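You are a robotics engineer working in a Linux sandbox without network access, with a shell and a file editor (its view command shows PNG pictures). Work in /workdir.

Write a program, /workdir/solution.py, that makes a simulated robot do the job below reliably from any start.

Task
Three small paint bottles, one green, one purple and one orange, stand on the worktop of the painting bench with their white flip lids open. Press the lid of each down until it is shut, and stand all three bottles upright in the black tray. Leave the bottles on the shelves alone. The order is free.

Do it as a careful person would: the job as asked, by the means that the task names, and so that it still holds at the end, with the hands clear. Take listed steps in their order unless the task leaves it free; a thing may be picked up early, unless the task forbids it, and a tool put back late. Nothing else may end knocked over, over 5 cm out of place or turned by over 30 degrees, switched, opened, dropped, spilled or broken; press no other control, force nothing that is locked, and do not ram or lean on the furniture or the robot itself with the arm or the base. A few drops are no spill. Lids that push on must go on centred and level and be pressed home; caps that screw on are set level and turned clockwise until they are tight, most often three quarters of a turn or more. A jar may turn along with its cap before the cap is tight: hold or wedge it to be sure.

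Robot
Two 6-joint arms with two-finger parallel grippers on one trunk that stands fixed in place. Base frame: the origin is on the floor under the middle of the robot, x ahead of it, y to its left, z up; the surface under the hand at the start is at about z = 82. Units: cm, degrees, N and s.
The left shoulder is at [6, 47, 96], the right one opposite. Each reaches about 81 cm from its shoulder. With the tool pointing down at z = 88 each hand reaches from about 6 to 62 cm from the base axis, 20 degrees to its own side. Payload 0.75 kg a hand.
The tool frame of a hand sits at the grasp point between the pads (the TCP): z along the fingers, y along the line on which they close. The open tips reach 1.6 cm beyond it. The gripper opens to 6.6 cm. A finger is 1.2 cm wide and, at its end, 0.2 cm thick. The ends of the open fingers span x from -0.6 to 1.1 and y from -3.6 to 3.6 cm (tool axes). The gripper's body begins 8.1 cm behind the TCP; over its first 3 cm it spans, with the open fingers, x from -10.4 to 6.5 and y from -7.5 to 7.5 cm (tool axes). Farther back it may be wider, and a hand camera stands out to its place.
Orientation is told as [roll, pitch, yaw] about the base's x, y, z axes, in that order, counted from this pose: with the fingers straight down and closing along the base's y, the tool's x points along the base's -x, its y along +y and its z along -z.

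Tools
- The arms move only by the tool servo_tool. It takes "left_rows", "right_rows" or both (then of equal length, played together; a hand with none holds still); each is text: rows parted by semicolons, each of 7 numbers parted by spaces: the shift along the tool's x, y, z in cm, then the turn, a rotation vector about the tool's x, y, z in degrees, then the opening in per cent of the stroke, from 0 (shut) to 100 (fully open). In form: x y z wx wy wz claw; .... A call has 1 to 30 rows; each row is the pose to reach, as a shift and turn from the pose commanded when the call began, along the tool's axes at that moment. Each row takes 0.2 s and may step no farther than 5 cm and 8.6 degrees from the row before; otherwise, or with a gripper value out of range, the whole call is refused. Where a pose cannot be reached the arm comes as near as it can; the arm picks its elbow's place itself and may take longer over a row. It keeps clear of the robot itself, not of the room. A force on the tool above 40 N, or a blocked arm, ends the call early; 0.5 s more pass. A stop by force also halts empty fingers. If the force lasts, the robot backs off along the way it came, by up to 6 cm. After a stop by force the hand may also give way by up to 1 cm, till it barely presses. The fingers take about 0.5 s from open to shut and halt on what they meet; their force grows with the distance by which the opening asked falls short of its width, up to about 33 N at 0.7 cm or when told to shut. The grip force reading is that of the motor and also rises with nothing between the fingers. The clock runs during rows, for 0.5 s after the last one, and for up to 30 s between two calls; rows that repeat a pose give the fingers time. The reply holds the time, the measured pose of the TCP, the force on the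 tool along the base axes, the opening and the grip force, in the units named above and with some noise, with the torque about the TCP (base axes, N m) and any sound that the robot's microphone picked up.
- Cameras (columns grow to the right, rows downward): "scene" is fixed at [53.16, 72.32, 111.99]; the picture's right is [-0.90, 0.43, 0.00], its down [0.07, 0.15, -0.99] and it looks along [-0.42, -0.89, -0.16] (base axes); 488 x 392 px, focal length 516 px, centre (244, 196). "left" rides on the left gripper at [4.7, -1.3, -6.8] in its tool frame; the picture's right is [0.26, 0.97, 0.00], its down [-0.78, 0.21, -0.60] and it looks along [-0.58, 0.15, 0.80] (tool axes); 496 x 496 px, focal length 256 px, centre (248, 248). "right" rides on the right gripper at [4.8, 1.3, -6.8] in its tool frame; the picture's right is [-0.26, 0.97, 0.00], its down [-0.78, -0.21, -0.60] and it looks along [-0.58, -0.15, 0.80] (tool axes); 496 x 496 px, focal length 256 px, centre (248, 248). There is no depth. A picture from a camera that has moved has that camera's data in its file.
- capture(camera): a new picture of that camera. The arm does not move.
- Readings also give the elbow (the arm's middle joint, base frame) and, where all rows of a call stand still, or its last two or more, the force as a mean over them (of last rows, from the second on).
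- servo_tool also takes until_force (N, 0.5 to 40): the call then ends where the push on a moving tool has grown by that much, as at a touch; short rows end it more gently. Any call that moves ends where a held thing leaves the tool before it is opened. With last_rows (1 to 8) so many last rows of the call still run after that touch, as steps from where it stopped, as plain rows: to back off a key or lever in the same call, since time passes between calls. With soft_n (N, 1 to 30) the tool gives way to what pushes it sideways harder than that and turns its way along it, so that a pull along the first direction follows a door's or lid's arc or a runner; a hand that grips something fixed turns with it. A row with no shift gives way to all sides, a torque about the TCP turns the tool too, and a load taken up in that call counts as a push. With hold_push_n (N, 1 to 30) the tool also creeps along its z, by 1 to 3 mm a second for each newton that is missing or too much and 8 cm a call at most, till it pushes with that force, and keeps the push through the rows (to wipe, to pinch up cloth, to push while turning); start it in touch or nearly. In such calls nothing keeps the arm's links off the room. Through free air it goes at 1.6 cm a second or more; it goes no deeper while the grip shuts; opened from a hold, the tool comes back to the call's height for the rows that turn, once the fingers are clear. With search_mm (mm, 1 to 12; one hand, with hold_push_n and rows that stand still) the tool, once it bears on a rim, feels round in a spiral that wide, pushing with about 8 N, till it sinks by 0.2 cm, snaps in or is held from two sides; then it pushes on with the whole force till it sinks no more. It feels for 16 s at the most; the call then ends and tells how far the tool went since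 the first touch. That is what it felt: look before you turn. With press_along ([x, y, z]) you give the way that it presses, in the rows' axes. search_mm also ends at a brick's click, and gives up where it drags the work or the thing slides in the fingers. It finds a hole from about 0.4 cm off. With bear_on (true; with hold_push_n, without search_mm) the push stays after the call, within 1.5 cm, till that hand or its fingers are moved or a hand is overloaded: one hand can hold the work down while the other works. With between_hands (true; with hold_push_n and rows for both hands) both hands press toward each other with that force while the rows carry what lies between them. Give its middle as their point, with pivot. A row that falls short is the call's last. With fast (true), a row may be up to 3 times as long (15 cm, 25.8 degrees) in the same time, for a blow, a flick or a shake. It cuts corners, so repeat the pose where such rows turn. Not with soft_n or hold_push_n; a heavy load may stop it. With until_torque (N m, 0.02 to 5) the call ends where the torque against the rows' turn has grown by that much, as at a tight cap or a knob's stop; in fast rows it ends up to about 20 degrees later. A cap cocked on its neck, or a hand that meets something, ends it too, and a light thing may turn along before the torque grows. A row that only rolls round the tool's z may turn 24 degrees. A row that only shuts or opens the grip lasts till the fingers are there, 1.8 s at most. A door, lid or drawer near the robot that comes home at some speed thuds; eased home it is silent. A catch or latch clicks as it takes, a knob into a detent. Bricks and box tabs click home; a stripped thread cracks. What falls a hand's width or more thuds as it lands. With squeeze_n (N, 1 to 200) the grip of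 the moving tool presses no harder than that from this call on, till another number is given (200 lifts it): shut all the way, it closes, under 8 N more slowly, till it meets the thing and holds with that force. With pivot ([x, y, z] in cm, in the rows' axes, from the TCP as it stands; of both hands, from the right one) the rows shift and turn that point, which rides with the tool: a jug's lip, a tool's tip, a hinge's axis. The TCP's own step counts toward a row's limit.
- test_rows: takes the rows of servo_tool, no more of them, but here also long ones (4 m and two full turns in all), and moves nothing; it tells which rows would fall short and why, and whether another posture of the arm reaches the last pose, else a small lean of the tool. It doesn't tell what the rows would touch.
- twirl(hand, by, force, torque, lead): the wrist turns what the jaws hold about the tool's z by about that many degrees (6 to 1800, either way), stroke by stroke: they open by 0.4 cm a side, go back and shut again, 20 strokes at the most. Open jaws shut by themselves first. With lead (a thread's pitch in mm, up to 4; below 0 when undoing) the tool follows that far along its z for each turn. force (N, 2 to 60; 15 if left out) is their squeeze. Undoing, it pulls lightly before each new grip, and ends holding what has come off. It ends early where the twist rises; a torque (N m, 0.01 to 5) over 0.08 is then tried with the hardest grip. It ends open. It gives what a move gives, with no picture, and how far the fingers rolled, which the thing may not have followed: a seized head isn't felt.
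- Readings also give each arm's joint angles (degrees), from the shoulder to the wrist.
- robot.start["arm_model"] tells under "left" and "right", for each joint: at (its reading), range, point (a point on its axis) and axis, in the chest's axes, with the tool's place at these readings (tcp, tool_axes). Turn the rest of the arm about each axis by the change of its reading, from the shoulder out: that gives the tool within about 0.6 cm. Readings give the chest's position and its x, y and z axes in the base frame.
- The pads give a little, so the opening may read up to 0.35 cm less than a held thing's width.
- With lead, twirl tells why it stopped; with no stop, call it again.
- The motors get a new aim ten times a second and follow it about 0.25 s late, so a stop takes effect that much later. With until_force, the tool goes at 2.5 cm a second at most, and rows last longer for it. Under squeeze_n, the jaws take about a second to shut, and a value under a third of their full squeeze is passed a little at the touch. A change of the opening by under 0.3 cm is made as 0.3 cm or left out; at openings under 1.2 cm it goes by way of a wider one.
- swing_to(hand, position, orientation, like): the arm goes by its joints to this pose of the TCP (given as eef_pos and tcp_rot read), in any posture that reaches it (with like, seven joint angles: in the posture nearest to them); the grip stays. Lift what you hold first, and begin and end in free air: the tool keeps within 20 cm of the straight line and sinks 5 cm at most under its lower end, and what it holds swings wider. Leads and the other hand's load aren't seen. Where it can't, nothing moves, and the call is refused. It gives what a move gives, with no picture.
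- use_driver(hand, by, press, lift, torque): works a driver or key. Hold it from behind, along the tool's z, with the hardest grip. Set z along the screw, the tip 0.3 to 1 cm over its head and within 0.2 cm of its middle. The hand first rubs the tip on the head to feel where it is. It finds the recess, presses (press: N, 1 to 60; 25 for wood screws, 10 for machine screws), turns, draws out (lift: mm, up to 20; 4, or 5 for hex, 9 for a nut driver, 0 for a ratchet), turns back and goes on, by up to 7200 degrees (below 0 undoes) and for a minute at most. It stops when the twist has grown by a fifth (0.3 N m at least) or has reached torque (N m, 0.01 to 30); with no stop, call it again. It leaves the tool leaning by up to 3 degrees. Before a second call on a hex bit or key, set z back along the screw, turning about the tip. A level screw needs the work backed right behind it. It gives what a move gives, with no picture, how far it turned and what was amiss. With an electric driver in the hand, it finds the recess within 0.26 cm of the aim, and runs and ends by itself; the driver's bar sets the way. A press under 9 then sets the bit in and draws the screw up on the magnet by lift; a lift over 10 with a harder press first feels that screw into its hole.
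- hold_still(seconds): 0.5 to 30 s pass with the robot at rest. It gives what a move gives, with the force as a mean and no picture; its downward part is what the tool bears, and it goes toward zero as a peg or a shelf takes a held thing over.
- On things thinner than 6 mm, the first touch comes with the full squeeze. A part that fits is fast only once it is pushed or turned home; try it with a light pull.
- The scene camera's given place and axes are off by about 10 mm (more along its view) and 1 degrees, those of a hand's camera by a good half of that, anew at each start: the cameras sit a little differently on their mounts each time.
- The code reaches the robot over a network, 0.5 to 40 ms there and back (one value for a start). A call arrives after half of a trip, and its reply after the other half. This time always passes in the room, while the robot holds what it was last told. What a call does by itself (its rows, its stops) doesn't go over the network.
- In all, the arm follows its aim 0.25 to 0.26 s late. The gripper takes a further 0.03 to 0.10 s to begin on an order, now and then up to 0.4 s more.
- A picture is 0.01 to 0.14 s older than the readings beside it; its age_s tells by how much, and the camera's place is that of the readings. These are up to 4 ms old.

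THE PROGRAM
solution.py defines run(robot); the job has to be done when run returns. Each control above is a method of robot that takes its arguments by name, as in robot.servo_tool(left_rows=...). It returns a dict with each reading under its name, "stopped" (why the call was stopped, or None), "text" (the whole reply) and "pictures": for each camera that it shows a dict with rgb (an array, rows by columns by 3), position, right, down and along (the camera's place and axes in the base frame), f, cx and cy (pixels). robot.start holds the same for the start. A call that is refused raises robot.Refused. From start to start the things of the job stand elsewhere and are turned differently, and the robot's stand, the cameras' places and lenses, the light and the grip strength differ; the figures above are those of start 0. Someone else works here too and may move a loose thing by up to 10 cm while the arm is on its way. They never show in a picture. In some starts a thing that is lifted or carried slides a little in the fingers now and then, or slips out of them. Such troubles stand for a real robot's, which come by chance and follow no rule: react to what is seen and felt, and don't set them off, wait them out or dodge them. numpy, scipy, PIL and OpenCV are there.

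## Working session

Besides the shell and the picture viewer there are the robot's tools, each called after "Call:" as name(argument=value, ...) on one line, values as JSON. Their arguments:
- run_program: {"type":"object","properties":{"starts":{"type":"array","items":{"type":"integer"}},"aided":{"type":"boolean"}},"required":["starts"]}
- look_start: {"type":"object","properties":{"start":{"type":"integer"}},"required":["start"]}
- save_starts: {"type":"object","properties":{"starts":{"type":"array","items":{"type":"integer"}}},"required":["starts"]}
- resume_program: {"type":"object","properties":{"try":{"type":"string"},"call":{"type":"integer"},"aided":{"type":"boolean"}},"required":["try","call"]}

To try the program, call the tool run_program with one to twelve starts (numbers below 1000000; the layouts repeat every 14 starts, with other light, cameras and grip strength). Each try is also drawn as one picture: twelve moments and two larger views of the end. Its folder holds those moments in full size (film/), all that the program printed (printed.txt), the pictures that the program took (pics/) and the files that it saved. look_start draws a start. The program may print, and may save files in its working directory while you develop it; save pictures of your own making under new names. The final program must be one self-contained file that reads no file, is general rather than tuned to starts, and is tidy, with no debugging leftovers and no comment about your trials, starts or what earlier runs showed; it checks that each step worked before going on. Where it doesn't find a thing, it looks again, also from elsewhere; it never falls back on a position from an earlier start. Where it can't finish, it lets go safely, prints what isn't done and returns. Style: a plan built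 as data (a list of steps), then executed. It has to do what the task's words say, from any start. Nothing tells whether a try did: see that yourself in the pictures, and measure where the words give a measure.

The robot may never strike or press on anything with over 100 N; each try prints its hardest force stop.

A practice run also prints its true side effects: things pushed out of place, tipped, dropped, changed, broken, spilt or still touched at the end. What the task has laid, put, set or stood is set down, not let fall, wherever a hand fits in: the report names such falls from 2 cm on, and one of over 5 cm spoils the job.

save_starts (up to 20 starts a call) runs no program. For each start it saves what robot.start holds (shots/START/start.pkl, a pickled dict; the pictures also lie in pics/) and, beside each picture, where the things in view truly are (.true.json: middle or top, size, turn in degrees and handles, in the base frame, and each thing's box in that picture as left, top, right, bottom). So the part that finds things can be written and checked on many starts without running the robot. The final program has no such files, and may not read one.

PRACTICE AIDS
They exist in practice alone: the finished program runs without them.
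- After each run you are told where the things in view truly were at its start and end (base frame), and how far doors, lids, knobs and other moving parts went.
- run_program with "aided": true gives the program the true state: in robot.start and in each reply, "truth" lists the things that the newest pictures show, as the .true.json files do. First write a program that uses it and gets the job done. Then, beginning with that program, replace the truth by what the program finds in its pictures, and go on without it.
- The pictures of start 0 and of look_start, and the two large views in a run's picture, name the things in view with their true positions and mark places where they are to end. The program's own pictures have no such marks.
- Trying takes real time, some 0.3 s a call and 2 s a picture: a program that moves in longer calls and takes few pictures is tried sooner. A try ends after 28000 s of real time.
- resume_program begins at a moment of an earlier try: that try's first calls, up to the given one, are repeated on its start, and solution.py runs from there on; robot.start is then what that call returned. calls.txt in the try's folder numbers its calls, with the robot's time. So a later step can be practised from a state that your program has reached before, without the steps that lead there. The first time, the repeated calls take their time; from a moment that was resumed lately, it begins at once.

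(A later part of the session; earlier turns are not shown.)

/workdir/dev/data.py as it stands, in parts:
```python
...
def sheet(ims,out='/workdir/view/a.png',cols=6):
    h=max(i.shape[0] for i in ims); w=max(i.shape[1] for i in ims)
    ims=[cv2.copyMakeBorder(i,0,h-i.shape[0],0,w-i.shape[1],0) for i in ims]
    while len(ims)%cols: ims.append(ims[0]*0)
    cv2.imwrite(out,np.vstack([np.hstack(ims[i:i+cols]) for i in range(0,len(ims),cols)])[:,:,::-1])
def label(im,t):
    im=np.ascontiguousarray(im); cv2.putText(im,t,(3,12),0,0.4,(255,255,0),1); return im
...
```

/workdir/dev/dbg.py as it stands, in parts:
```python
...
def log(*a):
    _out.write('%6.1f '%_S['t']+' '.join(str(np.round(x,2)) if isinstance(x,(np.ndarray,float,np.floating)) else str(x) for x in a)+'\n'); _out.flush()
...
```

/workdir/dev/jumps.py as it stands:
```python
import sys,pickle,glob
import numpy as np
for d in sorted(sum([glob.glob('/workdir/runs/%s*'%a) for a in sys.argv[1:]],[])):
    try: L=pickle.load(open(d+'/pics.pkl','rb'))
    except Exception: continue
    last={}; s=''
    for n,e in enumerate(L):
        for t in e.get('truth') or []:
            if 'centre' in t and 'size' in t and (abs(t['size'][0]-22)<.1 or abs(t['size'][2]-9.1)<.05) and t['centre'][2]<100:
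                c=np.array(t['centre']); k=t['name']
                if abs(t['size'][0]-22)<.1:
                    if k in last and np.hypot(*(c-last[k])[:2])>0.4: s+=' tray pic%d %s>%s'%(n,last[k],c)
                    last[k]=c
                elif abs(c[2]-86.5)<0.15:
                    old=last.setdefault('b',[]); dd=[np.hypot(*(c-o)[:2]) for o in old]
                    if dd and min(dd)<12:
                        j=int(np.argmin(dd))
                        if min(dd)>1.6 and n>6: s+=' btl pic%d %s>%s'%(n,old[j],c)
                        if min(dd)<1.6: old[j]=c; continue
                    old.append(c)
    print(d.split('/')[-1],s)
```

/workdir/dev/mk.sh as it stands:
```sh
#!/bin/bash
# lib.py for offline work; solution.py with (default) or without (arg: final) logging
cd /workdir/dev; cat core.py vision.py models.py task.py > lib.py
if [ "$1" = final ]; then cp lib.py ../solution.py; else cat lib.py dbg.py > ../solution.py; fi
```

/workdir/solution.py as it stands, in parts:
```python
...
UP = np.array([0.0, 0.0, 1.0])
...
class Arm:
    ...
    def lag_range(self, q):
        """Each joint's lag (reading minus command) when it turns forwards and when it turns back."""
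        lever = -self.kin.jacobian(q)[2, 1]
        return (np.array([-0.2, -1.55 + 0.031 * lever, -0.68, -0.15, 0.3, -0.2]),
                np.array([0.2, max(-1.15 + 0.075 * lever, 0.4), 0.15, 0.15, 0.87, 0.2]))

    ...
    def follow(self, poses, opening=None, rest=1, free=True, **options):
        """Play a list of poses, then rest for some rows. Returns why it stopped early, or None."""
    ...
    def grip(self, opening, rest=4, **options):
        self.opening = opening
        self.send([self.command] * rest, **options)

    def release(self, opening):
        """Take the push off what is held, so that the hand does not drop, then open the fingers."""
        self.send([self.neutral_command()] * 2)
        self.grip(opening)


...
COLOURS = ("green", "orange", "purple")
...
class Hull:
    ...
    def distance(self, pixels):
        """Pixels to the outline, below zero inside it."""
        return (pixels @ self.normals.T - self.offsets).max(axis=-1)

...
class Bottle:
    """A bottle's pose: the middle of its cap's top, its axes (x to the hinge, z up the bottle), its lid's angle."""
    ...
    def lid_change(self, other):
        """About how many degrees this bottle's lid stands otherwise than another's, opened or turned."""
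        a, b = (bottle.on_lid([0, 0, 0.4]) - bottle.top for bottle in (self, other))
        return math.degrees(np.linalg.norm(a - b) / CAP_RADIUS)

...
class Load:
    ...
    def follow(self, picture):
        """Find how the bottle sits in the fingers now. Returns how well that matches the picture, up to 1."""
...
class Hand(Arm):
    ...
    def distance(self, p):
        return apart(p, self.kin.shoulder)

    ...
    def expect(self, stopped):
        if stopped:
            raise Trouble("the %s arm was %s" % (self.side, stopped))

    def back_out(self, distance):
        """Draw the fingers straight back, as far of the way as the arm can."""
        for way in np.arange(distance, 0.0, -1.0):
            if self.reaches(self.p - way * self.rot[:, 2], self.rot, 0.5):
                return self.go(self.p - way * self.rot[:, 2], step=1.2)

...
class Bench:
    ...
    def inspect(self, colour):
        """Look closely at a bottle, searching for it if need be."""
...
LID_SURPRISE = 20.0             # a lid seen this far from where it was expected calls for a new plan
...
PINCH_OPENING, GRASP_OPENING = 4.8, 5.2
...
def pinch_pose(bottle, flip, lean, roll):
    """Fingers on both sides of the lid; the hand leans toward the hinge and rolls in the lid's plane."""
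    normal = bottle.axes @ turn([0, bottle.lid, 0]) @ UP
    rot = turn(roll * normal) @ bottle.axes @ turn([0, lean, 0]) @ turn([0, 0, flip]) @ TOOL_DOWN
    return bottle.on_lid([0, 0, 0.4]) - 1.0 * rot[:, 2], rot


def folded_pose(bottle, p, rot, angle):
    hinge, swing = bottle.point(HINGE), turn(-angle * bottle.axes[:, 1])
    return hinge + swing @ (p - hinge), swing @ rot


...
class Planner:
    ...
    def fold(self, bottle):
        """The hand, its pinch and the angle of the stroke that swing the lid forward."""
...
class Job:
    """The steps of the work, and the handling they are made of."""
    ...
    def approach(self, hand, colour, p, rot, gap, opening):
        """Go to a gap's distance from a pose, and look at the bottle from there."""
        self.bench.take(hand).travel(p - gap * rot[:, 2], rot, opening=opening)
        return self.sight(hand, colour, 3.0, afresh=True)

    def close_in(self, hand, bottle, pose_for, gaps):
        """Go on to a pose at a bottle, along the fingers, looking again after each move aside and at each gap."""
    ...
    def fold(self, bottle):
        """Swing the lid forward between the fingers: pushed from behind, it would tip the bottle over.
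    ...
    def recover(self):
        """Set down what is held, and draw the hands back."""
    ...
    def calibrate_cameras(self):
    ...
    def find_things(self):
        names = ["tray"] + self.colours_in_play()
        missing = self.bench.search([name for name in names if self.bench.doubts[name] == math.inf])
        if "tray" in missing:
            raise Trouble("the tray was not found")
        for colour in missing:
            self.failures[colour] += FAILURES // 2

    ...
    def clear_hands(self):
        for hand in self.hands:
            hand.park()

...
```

```bash
cd /workdir/runs; ls 030_start209/film; python3 - <<'E'
import sys,glob,cv2,numpy as np
sys.path.insert(0,'/workdir/dev')
from data import sheet,label
rd=lambda f:cv2.imread(f)[:,:,::-1]
a=sorted(glob.glob('030_start208/pics/*.png'))[-2:]
b=sorted(glob.glob('030_start209/pics/*.png')); b=[f for f in b if 'scene' not in f]
print([f[-13:] for f in b[34:44]])
F=sorted(glob.glob('030_start209/film/*'))
fs=a+b[35:41]
sheet([label(rd(f).copy(),f[9:12]+' '+f[-13:]) for f in fs],cols=4)
E
sed -n 120,147p 030_start209/calls.txt | paste - - - -
```

```text
00_0s.png
01_25s.png
02_50s.png
03_73s.png
04_103s.png
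05_138s.png
06_172s.png
07_218s.png
08_276s.png
09_347s.png
10_435s.png
11_521s.png
['/135_left.png', '/137_left.png', '/149_left.png', '/151_left.png', '/155_left.png', '/167_left.png', '/174_left.png', '/177_left.png', '/181_left.png', '/183_left.png']
120 196.2 s servo_tool	121 198.0 s servo_tool	122 199.4 s servo_tool	123 199.4 s capture
124 203.0 s servo_tool	125 203.0 s capture	126 205.6 s servo_tool	127 206.5 s servo_tool
128 206.6 s capture	129 207.9 s servo_tool	130 208.8 s servo_tool	131 209.7 s servo_tool
132 210.7 s servo_tool	133 212.8 s servo_tool	134 215.4 s servo_tool	135 216.3 s servo_tool
136 217.8 s servo_tool	137 219.6 s servo_tool	138 224.3 s servo_tool	139 224.3 s capture
140 228.2 s servo_tool	141 229.5 s servo_tool	142 232.9 s servo_tool	143 234.4 s servo_tool
144 238.8 s servo_tool	145 238.8 s capture	146 243.1 s servo_tool	147 243.1 s capture
```

View /workdir/view/a.png

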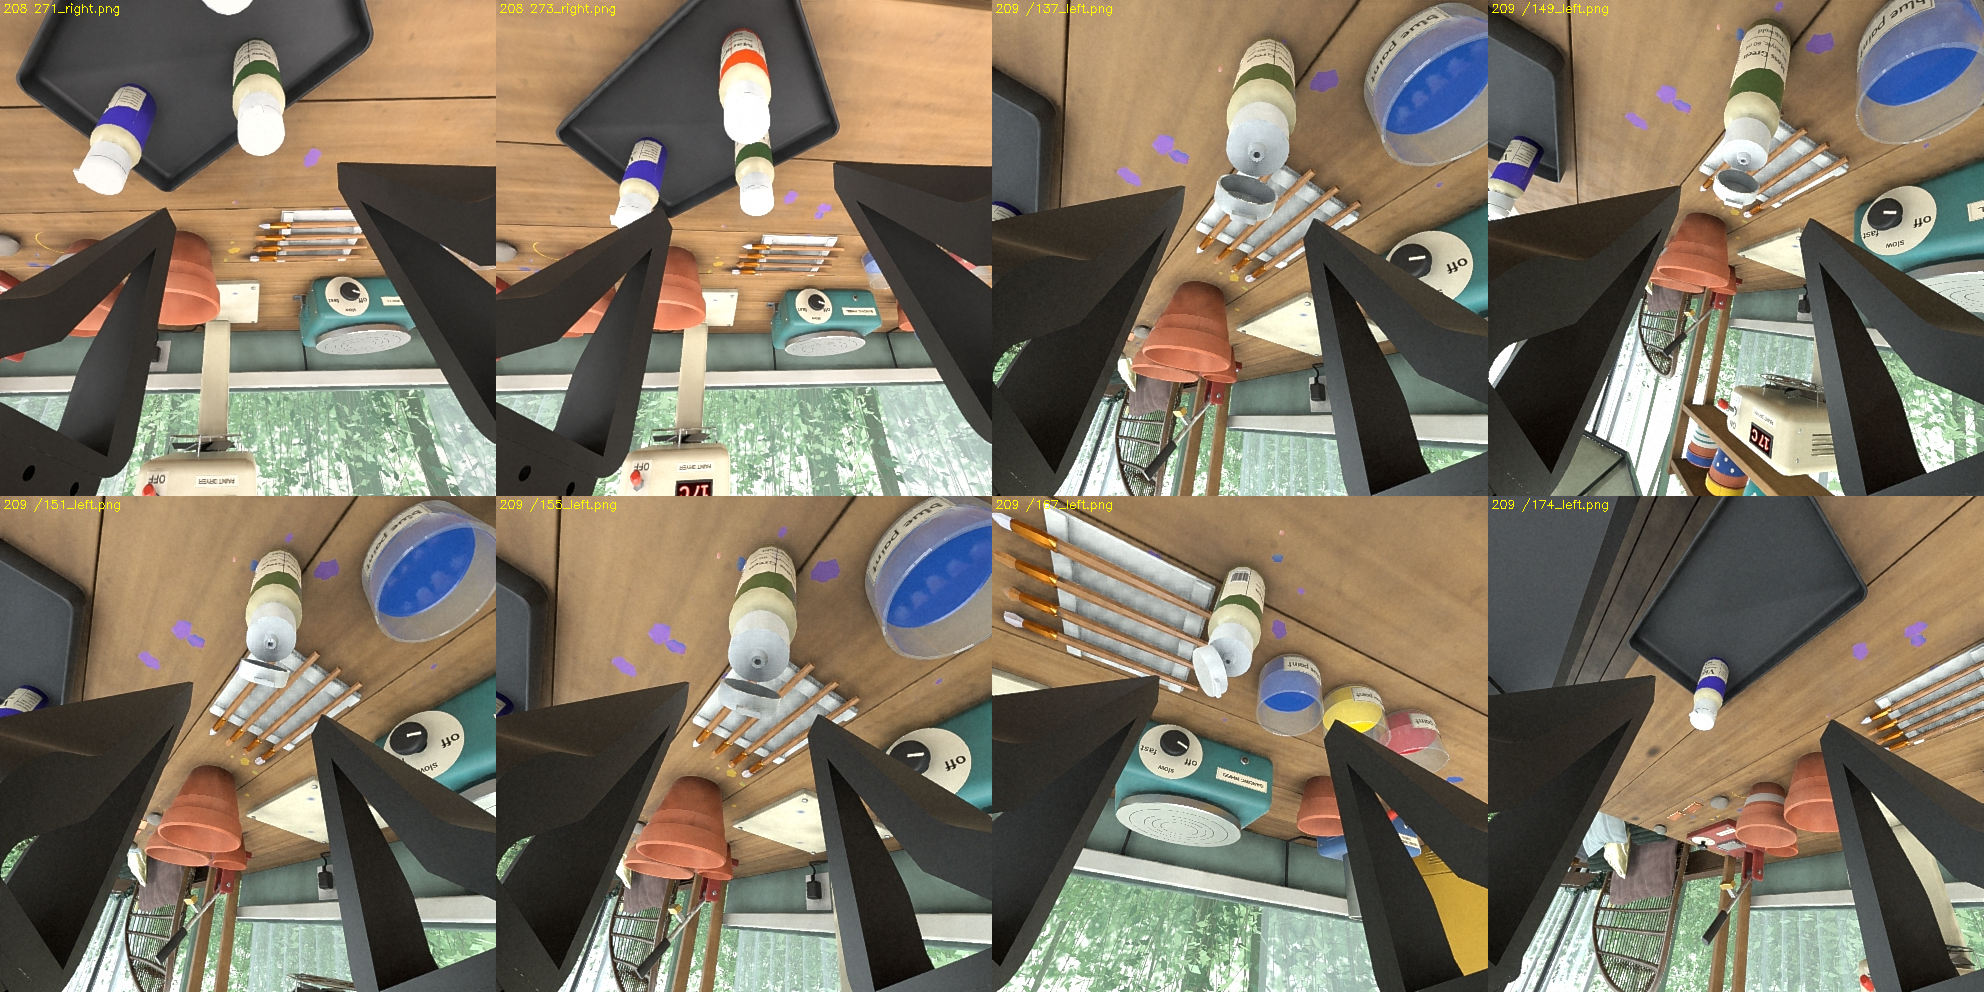

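```bash
cd /workdir/dev; cp ../solution.py old/solution_030.py; ./mk.sh; cat folds.py; cat chk.sh
```

```text
import sys,glob,re
import numpy as np
def near(l,p):
    best=None
    for m in re.finditer(r'(?:lid (\S+) )?btl \[(.*?)\] tilt (\d+)',l):
        c=np.array(eval(m[2])); d=np.hypot(*(c[:2]-p[:2]))
        if best is None or d<best[0]: best=(d,m[1],c,int(m[3]))
    return best
for d in sorted(glob.glob('/workdir/runs/%s*'%sys.argv[1])):
    L=open(d+'/log.txt').read().split('\n')
    for i,l in enumerate(L):
        if '>> fold' in l:
            j=i+1
            while j<len(L) and '>>' not in L[j]: j+=1
            blk=L[i:j]; held=[n for n,x in enumerate(blk) if re.search(r' w 2\.[2-6]',x)]
            p=np.array(re.search(r'\[(.*?)\]',l)[1].split(),float)
            s=d.split('/')[-1][4:]+' '+l.split('<')[1][:3]+' '+re.sub(' +',' ',blk[1].split('->')[-1].rsplit(')',1)[0])
            if held and near(blk[held[0]],p):
                a,b,c=near(blk[held[0]],p),near(blk[held[1]],p),near(blk[held[-1]+1],p); tr=[np.array(re.search(r'-> <\w+ \[(.*?)\]',x)[1].split(),float) for x in blk if 'track' in x]; s+=' stray %s'%np.round(tr[0]-tr[1],1)
                s+=' lid %s>%s>%s tilt %d>%d up %.1f shift %.1f'%(a[1],b[1],c[1],b[3],c[3],b[2][2]-a[2][2],np.hypot(*(c[2]-a[2])[:2]))
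                s+=' fz %.0f'%(eval(re.search(r'f (\[.*?\])',blk[held[1]])[1])[2]-eval(re.search(r'f (\[.*?\])',blk[held[-1]+1])[1])[2])
            print(s)
#!/bin/bash
# short report of a run with logs
cd /workdir/dev; python folds.py $1 | awk '{ if ($0 !~ /tilt [0-4]>0/) print }' | cut -c1-150; python carries.py $1 | sed -E 's/ \[[^]]*\]//g' | cut -c1-200; python jumps.py $1 | awk 'NF>1'; grep -H '!!' ../runs/$1*/log.txt | grep 'put_in\|shut_lid\|make_ready\|confirm\|find_th' | sed 's/.*runs.//;s/.log.txt//'
```

Call:
run_program(starts=[209], aided=true)

```text
start 209: the program ran to its end; ended at 393 s after 228 calls; force stops 0; side effects: none; picture: runs/031_start209/film.png
truly, at the start (base frame, cm): flip lid middle [49.9, 13.8, 92.4], turned to 100.0 degrees (shut 0.0, open 150.0); settled paint bottle middle [49.4, 15.6, 86.5], turned -164.0 degrees; block tray top [30.6, -5.8, 82.4], turned 87.0 degrees; flip lid middle [33.6, -19.8, 92.4], turned to 100.0 degrees (shut 0.0, open 150.0); settled paint bottle middle [31.8, -20.4, 86.5], turned -73.0 degrees; flip lid middle [29.5, 30.8, 92.4], turned to 100.0 degrees (shut 0.0, open 150.0); settled paint bottle middle [29.8, 28.9, 86.5], turned 9.0 degrees; soil block tray middle [30.6, -5.8, 83.2], turned 87.0 degrees; yellow paint jar middle [57.0, 27.5, 84.6], turned -90.0 degrees; red paint jar middle [57.0, 35.0, 84.6], turned -90.0 degrees; blue paint jar middle [57.0, 20.0, 84.6], turned -90.0 degrees; medium clay pot middle [59.5, -16.0, 87.3], turned 148.0 degrees; wide paint brush middle [53.8, 3.7, 83.1], turned 0.0 degrees; wide paint brush middle [56.5, 3.5, 83.1], turned 0.0 degrees; wide paint brush middle [59.2, 3.3, 83.1], turned 0.0 degrees; ceramic brush rest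 middle [58.0, 4.5, 82.3], turned -90.0 degrees
truly, at the end (base frame, cm): flip lid middle [28.2, -4.9, 92.0], turned to -0.0 degrees (shut 0.0, open 150.0); settled paint bottle middle [28.2, -5.0, 86.9], turned 168.0 degrees; block tray top [30.6, -5.8, 82.4], turned 87.0 degrees; flip lid middle [33.3, -12.3, 92.0], turned to -0.0 degrees (shut 0.0, open 150.0); settled paint bottle middle [33.4, -12.3, 86.9], turned -102.0 degrees; flip lid middle [34.1, 0.8, 92.0], turned to -0.0 degrees (shut 0.0, open 150.0); settled paint bottle middle [34.1, 0.8, 86.9], turned -47.0 degrees; river pebble middle [57.0, -41.9, 83.1], turned 104.0 degrees; copper plant tag middle [55.5, -52.0, 82.1], turned -84.0 degrees; red paint jar middle [57.0, 35.0, 84.6], turned -90.0 degrees; copper plant tag middle [55.5, -61.0, 82.1], turned -88.0 degrees; yellow paint jar middle [57.0, 27.5, 84.6], turned -90.0 degrees; banded clay pot middle [61.0, -30.0, 87.3], turned -91.0 degrees; tags and pebbles drawer middle [43.4, -45.3, 69.7], slid to 0.0 (shut 0.0, open 33.0); blue paint jar middle [57.0, 20.0, 84.6], turned -90.0 degrees
truly, parts that move: flip lid turns from 0 (shut) to 150 (open) degrees: 100 at the start, 100 to 100 on the way, 100 at the end; flip lid turns from 0 (shut) to 150 (open) degrees: 100 at the start, 100 to 100 on the way, 100 at the end; flip lid turns from 0 (shut) to 150 (open) degrees: 100 at the start, 100 to 100 on the way, 100 at the end; tags and pebbles drawer slides from 0 (shut) to 330 (open) mm: 0 at the start, 0 to 0 on the way, 0 at the end; flip lid turns from 0 (shut) to 150 (open) degrees: 100.2 at the start, 100.2 to 100.2 on the way, 100.2 at the end; flip lid turns from 0 (shut) to 150 (open) degrees: 78 at the start, 77.8 to 78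 on the way, 77.8 at the end; flip lid turns from 0 (shut) to 150 (open) degrees: 77.8 at the start, 77.8 to 77.8 on the way, 77.8 at the end; flip lid turns from 0 (shut) to 150 (open) degrees: 80.3 at the start, 80.3 to 80.3 on the way, 80.3 at the end
```

```bash
cd /workdir/dev; python3 folds.py 031 | cut -c1-170; echo; python3 folds.py 02[5-7] 2>/dev/null | awk '$0 !~ /tilt [0-4]>0/' | cut -c1-170; python3 folds.py 02[5-7] | wc -l; awk '/>> fold  <green/,/>> put_in_tray/' ../runs/031_start209/log.txt | sed -E 's/ +/ /g' | cut -c1-170; cat ../runs/030_start209/pics/15[15]_left.json | tr -d ' \n' | cut -c1-900
```

```text
start209 pur  (right ([ 0 15 0] 27.9) stray [0.  0.1 0.4] lid 100.2>78.0>77.8 tilt 1>0 up 0.0 shift 0.2 fz 4
start209 pur  (right ([ 0 15 0] 30.4) stray [0.  0.1 0.4] lid 80.3>48.4>48.3 tilt 2>0 up 0.0 shift 0.2 fz 3
start209 gre  (left ([ 0 -15 0] 27.9) stray [-0.6 -0.2 -0.2] lid 99.8>75.8>76.3 tilt 4>0 up 0.1 shift 0.6 fz 3
start209 gre  (left ([ 0 -15 0] 31.1) stray [-0.7 -0.2 -0.2] lid 76.3>47.9>48.4 tilt 3>0 up 0.1 shift 0.4 fz 1
start209 ora  (left ([ 0 15 0] 28.7) stray [ 0.5 -0.1  0.7] lid 100.0>71.6>71.5 tilt 0>0 up 0.0 shift 0.1 fz 2
start209 ora  (left ([ 0 15 0] 28.7) stray [ 0.5 -0.1  0.7] lid 71.4>42.6>42.6 tilt 0>0 up 0.0 shift 0.1 fz 4

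start146 pur  (right ([180 15 0] 26.6) stray [ 0.2  0.1 -0.1] lid 74.2>29.3>28.6 tilt 8>0 up 0.1 shift 1.8 fz 5
start1007 gre  (left ([ 0 -15 0] 17.9) stray [-0.4 -0.1 -0.2] lid 75.5>62.6>62.6 tilt 7>0 up 0.1 shift 0.9 fz 2
start1075 pur  (right ([0 5 0] 28.4) stray [0.1 0.1 0.3] lid 101.4>100.6>100.7 tilt 9>0 up 0.1 shift 1.1 fz -0
start1075 pur  (right ([0 5 0] 27.8)
start1075 pur  (right ([0 0 0] 28.1)
start1075 gre  (left ([180 35 0] 28.0) stray [ 0.4  0.2 -0.1] lid 101.9>87.3>87.8 tilt 14>0 up 0.2 shift 1.8 fz 6
start2005 gre  (left ([ 0 15 15] 29.0) stray [-0.6  0.4 -0.9] lid 100.3>80.3>79.9 tilt 9>0 up 0.1 shift 1.4 fz 3
start2005 gre  (left ([ 0 10 15] 28.6) stray [-0.6  0.4 -0.9] lid 81.5>62.1>62.2 tilt 11>0 up 0.2 shift 1.0 fz 1
start2006 gre  (left ([ 0 40 0] 29.6) stray [-0.2  0.2  0.3] lid 76.9>55.5>56.0 tilt 8>0 up 0.1 shift 0.9 fz 2
start2008 pur  (right ([180 10 0] 24.6) stray [0.1 0.1 0. ] lid 71.9>35.6>35.7 tilt 7>0 up 0.1 shift 1.1 fz 4
start2009 pur  (right ([180 15 0] 27.0) stray [0.1 0.4 0.3] lid 74.1>38.7>34.7 tilt 7>0 up 0.1 shift 0.9 fz 6
start2009 ora  (left ([ 0 15 0] 28.5)
start2011 ora  (left ([0 0 0] 28.2)
start2011 ora  (left ([0 5 0] 26.7)
153
 132.3 >> fold <green [49.9 15.6 91. ] h-75 lid98 tilt0>
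 132.3 fold <green [49.9 15.6 91. ] h-75 lid98 tilt0> -> (left ([ 0 -15 0] 27.9)) 0.1s
 137.6 . l [48.81 18.6 97.25] [0.4, -42.7, -75.1] w 4.79 f [2.4, -1.5, 5.7] lid 100.0 btl [49.4, 15.6, 86.5] tilt 0 h -74.0 
 137.6 track pic24 green 3.0 -> <green [49.1 15.3 90.7] h-76 lid84 tilt0> 1.5s
 141.4 . l [49.1 14.89 98.43] [0.1, -15.4, -75.6] w 4.79 f [-18.9, 13.2, -7.1] lid 100.0 btl [49.4, 15.6, 86.5] tilt 0 h -74.0 
 141.4 track pic25 green 3.0 -> <green [49.7 15.5 90.9] h-74 lid100 tilt0> 1.2s
 143.7 . l [49.61 15.08 98.57] [-0.1, -15.2, -74.7] w 4.79 f [-20.5, 12.8, -5.9] lid 100.0 btl [49.4, 15.6, 86.5] tilt 0 h -74.0 
 143.7 track pic26 green 1.5 -> <green [49.7 15.5 90.9] h-74 lid100 tilt0> 0.0s
 145.3 . l [50.02 14.18 95.17] [0.1, -15.3, -74.5] w 4.79 f [5.2, -1.1, 5.9] lid 100.0 btl [49.4, 15.6, 86.5] tilt 0 h -74.0 
 146.3 . l [49.99 14.42 94.75] [-0.1, -15.0, -74.4] w 4.79 f [12.5, -8.0, 4.9] lid 100.0 btl [49.4, 15.6, 86.5] tilt 0 h -74.0 
 147.2 . l [49.93 14.21 95.2 ] [0.0, -15.0, -74.4] w 4.79 f [14.2, -7.8, -1.1] lid 100.0 btl [49.4, 15.6, 86.5] tilt 0 h -74.0 
 148.2 . l [49.97 14.27 95.59] [0.3, -15.6, -74.4] w 4.79 f [21.6, -14.8, 2.3] lid 100.0 btl [49.4, 15.6, 86.5] tilt 0 h -74.0 
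 148.2 track pic27 green 1.5 -> <green [49.6 15.4 90.9] h-75 lid101 tilt0> 0.0s
 149.7 . l [49.91 13.46 93. ] [0.2, -15.3, -74.6] w 4.79 f [5.0, -3.0, 6.8] lid 100.0 btl [49.4, 15.6, 86.5] tilt 0 h -74.0 
 150.6 . l [50.06 13.86 93.06] [-0.2, -14.8, -74.4] w 4.79 f [-19.7, 12.8, -4.5] lid 100.0 btl [49.4, 15.6, 86.5] tilt 0 h -74.0 
 152.9 . l [50.17 13.92 93.04] [-0.1, -14.8, -74.4] w 2.45 f [-15.3, 10.3, -0.3] lid 99.8 btl [49.5, 15.6, 86.6] tilt 2 h -74.0 
 155.5 . l [49.48 14.88 92.92] [0.5, -43.1, -74.1] w 2.45 f [16.4, -8.4, -0.5] lid 75.8 btl [49.8, 15.4, 86.7] tilt 4 h -72.0 
 156.4 . l [49.51 14.94 92.92] [0.3, -43.0, -73.7] w 2.45 f [6.9, -3.2, 0.4] lid 76.3 btl [49.8, 15.5, 86.7] tilt 5 h -72.0 
 158.0 . l [49.56 15.03 92.89] [0.5, -42.8, -73.7] w 4.82 f [0.6, -2.2, -3.7] lid 76.3 btl [49.8, 15.1, 86.5] tilt 0 h -72.0 
 159.7 . l [48.62 18.42 97. ] [1.1, -43.1, -73.8] w 4.82 f [16.4, -6.9, -1.8] lid 76.3 btl [49.8, 15.1, 86.5] tilt 0 h -72.0 
 159.7 >> fold <green [49.6 15.4 90.9] h-75 lid73 tilt0>
 159.7 fold <green [49.6 15.4 90.9] h-75 lid73 tilt0> -> (left ([ 0 -15 0] 31.1)) 0.1s
 161.3 . l [48.59 19.23 96.19] [-0.5, -45.9, -73.7] w 4.82 f [3.2, -1.1, 6.3] lid 76.3 btl [49.8, 15.1, 86.5] tilt 0 h -72.0 
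 161.3 track pic28 green 3.0 -> <green [49.4 14.8 90.7] h-73 lid80 tilt0> 1.4s
 165.2 . l [49.22 15.12 98.13] [-0.2, -14.8, -74.9] w 4.82 f [-19.2, 12.6, -6.5] lid 76.3 btl [49.8, 15.1, 86.5] tilt 0 h -72.0 
 165.2 track pic29 green 3.0 -> <green [50.1 15. 90.9] h-73 lid79 tilt0> 1.2s
 167.4 . l [49.91 15.22 98.53] [0.0, -15.0, -72.7] w 4.82 f [-20.4, 12.5, -6.9] lid 76.3 btl [49.8, 15.1, 86.5] tilt 0 h -72.0 
 167.4 track pic30 green 1.5 -> <green [50.1 15. 90.9] h-73 lid78 tilt0> 0.1s
 169.1 . l [50.23 14.31 95.27] [0.0, -15.2, -72.9] w 4.82 f [4.1, -1.6, 6.4] lid 76.3 btl [49.8, 15.1, 86.5] tilt 0 h -72.0 
 169.1 track pic31 green 1.5 -> <green [50. 14.9 90.8] h-73 lid77 tilt0> 0.0s
 170.6 . l [50.32 13.69 93.23] [0.2, -15.4, -73.0] w 4.82 f [4.4, -1.8, 7.1] lid 76.3 btl [49.8, 15.1, 86.5] tilt 0 h -72.0 
 172.7 . l [50.23 13.74 92.88] [-0.2, -14.9, -73.0] w 2.45 f [-10.3, 7.4, 1.0] lid 76.3 btl [49.8, 15.1, 86.5] tilt 0 h -72.0 
 175.2 . l [49.46 14.56 92.54] [0.5, -46.1, -73.2] w 2.45 f [16.3, -8.5, -2.6] lid 47.9 btl [50.0, 15.0, 86.6] tilt 3 h -70.0 
 176.2 . l [49.46 14.61 92.55] [0.5, -45.9, -73.1] w 2.45 f [-2.5, -0.7, -4.6] lid 48.3 btl [50.0, 15.0, 86.6] tilt 3 h -70.0 
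 177.7 . l [49.45 14.71 92.48] [0.6, -45.5, -73.2] w 4.82 f [-6.1, 1.9, -4.1] lid 48.4 btl [50.1, 14.8, 86.5] tilt 0 h -70.0 
 179.5 . l [48.48 18.3 96.47] [0.9, -45.6, -73.3] w 4.82 f [15.1, -7.8, -3.9] lid 48.4 btl [50.1, 14.8, 86.5] tilt 0 h -70.0 
 179.5 >> press <green [50. 14.9 90.8] h-73 lid46 tilt0>
 179.5 press <green [50. 14.9 90.8] h-73 lid46 tilt0> -> (left R(yaw9 lean20)) 0.1s
 184.6 . l [48.5 13.73 98.12] [-0.1, -19.1, 8.3] w 6.59 f [-16.0, 16.4, -5.6] lid 48.4 btl [50.1, 14.8, 86.5] tilt 0 h -70.0 
 185.3 . l [48.51 13.72 98.13] [-0.1, -19.2, 8.3] w 6.59 f [-15.2, 14.7, -5.6] lid 48.4 btl [50.1, 14.8, 86.5] tilt 0 h -70.0 
 185.3 track pic32 green 3.0 -> <green [50.8 15. 91.1] h-71 lid48 tilt0> 1.2s
 188.7 . l [50.25 13.7 97.44] [-0.4, -20.5, 8.7] w 0.68 f [0.9, -2.0, 3.6] lid 48.4 btl [50.1, 14.8, 86.5] tilt 0 h -70.0 
 190.0 . l [50.42 14.14 95.56] [-0.1, -20.0, 8.8] w 0.0 f [3.0, -4.3, 6.9] lid 48.4 btl [50.1, 14.8, 86.5] tilt 0 h -70.0 
 191.0 . l [50.62 14.2 95.44] [0.2, -19.8, 8.9] w 0.0 f [-16.8, 14.6, -4.9] lid 48.4 btl [50.1, 14.8, 86.5] tilt 0 h -70.0 
 191.9 . l [50.61 14.17 95.51] [0.2, -19.8, 9.0] w 0.0 f [-1.7, 2.6, -0.7] lid 48.4 btl [50.1, 14.8, 86.5] tilt 0 h -70.0 
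 195.1 . l [50.21 15.47 93.87] [-0.5, -20.3, 9.1] w 0.0 f [8.2, -7.1, 4.6] lid 0.1 btl [50.1, 14.8, 86.5] tilt 0 h -70.0 heard: click 
 196.6 . l [50.21 15.59 97.39] [-0.5, -20.3, 9.3] w 0.0 f [-1.6, 1.8, -8.7] lid 0.1 btl [50.1, 14.8, 86.5] tilt 0 h -70.0 
 196.6 >> put_in_tray green
{"position":[46.77,20.32,103.34],"right":[0.8507,0.5205,-0.0721],"down":[0.3779,-0.5108,0.7722],"along":[0.3651,-0.6842,-0.6313],"f":255.6,"cx":248.0,"cy":248.0,"age_s":0.036}{"position":[47.27,19.62,100.37],"right":[0.8373,0.5425,-0.0681],"down":[0.3861,-0.4985,0.7762],"along":[0.3871,-0.6763,-0.6268],"f":255.6,"cx":248.0,"cy":248.0,"age_s":0.036}
```

```bash
cd /workdir/runs/030_start209; python3 - <<'E'
import cv2,numpy as np
ims=[cv2.imread('film/'+f) for f in ('05_138s.png','06_172s.png','07_218s.png')]
print(ims[0].shape)
cv2.imwrite('/workdir/view/a.png',np.hstack([cv2.resize(i[130:290,290:430],None,fx=4,fy=4,interpolation=cv2.INTER_CUBIC) for i in ims]))
E
```

```text
(400, 640, 3)
```

View /workdir/view/a.png

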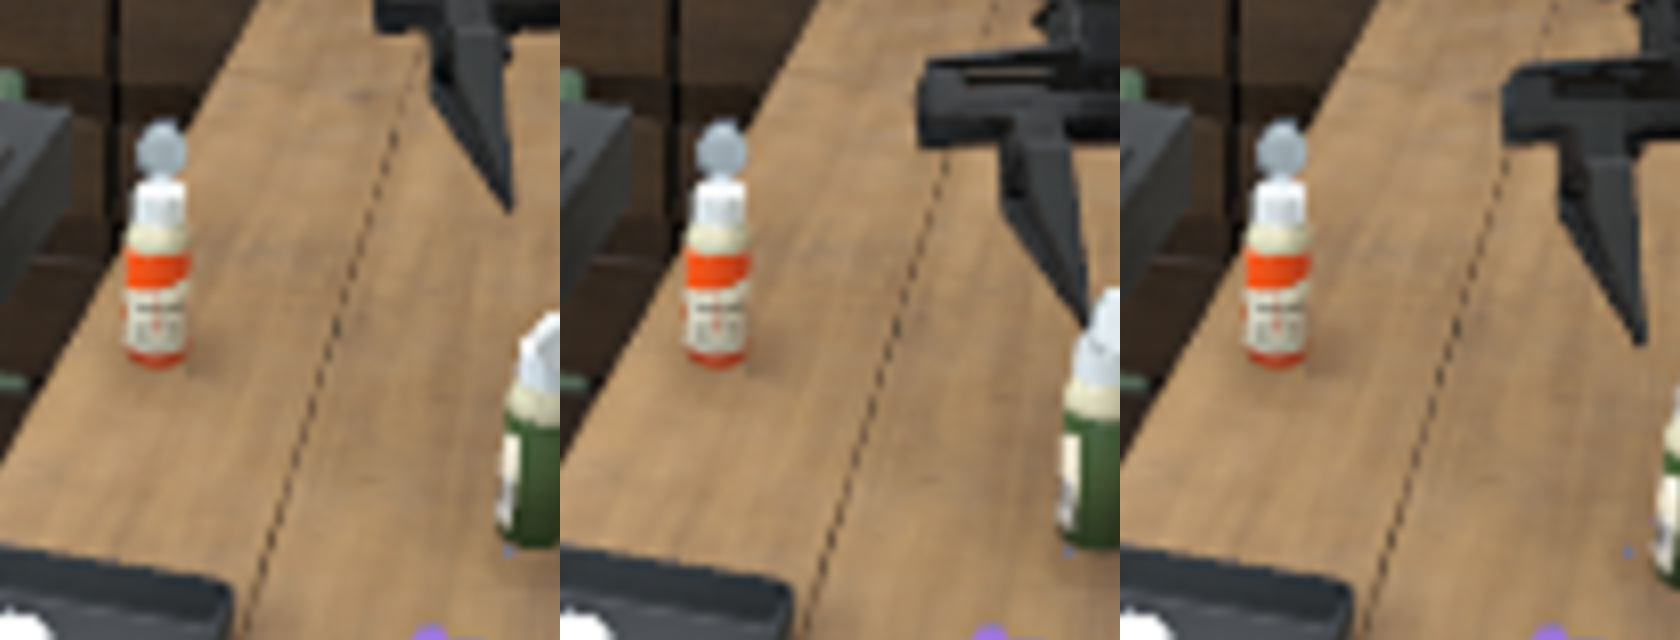

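```bash
cd /workdir/runs/030_start209; python3 - <<'E'
import cv2,numpy as np
ims=[cv2.imread('film/'+f) for f in ('05_138s.png','06_172s.png','07_218s.png')]
cv2.imwrite('/workdir/view/a.png',np.hstack([cv2.resize(i[170:300,390:490],None,fx=3.5,fy=3.5,interpolation=cv2.INTER_CUBIC) for i in ims]))
E
cd /workdir/dev; ./mk.sh final; cmp ../solution.py old/solution_030.py && echo same
```

```text
same
```

View /workdir/view/a.png

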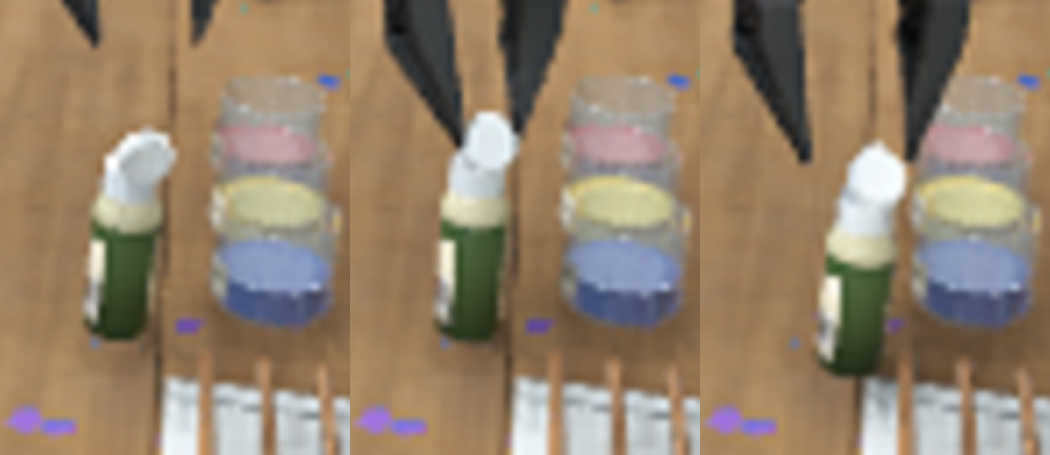

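```bash
cd /workdir/dev; cat > e6.py <<'E'

# ---- practice only: push levels in the fold
_PUSH=[(0.1,0.4),(0.3,0.6),(0.5,0.9)]
def _st(p):
    lid=btl=None
    for t in _S['truth'] or []:
        if np.hypot(*(np.array(t['centre'][:2])-p[:2]))<4.5 and t['centre'][2]<100:
            if t['name']=='flip lid': lid=t['now']
            if t['name'].endswith('paint bottle'): btl=t
    return lid,btl
def _stroke(job,hand,bottle,pinch,stroke,push,tag,two):
    colour,(p,rot)=bottle.colour,pinch_pose(bottle,*pinch)
    from_end=job.approach(hand,colour,*folded_pose(bottle,p,rot,stroke),5.5,PINCH_OPENING)
    from_start=job.approach(hand,colour,p+from_end.top-bottle.top,rot,5.5,PINCH_OPENING)
    if from_start.lid_change(bottle)>LID_SURPRISE: return
    stray=np.clip(from_end.top-from_start.top,-1,1)
    bottle=job.close_in(hand,from_start,lambda seen:pinch_pose(seen,*pinch),(5.5,2.0))
    l0,b0=_st(bottle.top); z0=hand.p[2]; err=hand.p-pinch_pose(bottle,*pinch)[0]
    hand.grip(0.0,squeeze_n=22)
    l1,b1=_st(bottle.top); z1=hand.p[2]
    lag=hand.q-hand.command; lo,hi=hand.lag_range(hand.q)
    poses=[]
    for share in np.linspace(0,1,10)[1:]:
        p,rot=folded_pose(bottle,hand.p,hand.rot,share*stroke)
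        poses.append((p+share*stray-(push[0]+push[1]*share)*UP,rot))
    hand.expect(hand.follow(poses,free=False))
    l2,b2=_st(bottle.top); e2=hand.p-poses[-1][0]
    bottle.lid-=stroke
    hand.release(PINCH_OPENING)
    l3,b3=_st(bottle.top)
    hand.back_out(5.0)
    try: log('RES',tag,colour,hand.side,*pinch,'stroke %.0f push %.1f lid %.0f %.0f %.0f tilt %d %d shift %.1f'%(stroke,push[1],l0,l2,l3,b1['tilt'],b2['tilt'],np.hypot(*(np.array(b3['centre'])-b0['centre'])[:2])),'stray',stray,'err0',err,'dz %.2f'%(z1-z0),'err',e2,'lag',((lag-lo)/(hi-lo))[1:3])
    except Exception as e: log('RES?',tag,colour,push,l0,l2,l3,e)
def run(robot):
    job=Job(robot); job.calibrate_cameras(); job.find_things()
    hard=[]
    for c in COLOURS:
        b=job.bench.inspect(c); hand,(pinch,stroke)=job.planner.fold(b)
        hard.append((abs(pinch[1]-15)+abs(pinch[2])+pinch[0]/18+hand.distance(b.top)/2,c))
    hard.sort(reverse=True); log('hard',hard)
    for k in range(15):
        c=hard[0 if k<9 else 1][1]
        try:
            b=job.bench.bottles[c]
            hand,(pinch,stroke)=job.planner.fold(b)
            _stroke(job,hand,b,pinch,stroke,_PUSH[k%3],'fold',True)
            b=job.bench.bottles[c]
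            if b.lid<92:
                hand,(pinch,stroke)=job.planner.fold(Bottle(c,b.top,b.axes,100.0))
                back=min(100-b.lid,stroke+2)
                _stroke(job,hand,b,pinch-[0,back,0],-back,_PUSH[1],'back',True)
        except Trouble as e:
            log('RES!',e); job.recover()
            try: job.bench.inspect(c)
            except Trouble: pass
            job.planner.shunned=[]
    job.clear_hands()
E
./mk.sh; cat e6.py >> ../solution.py
```

```text
(no output)
```

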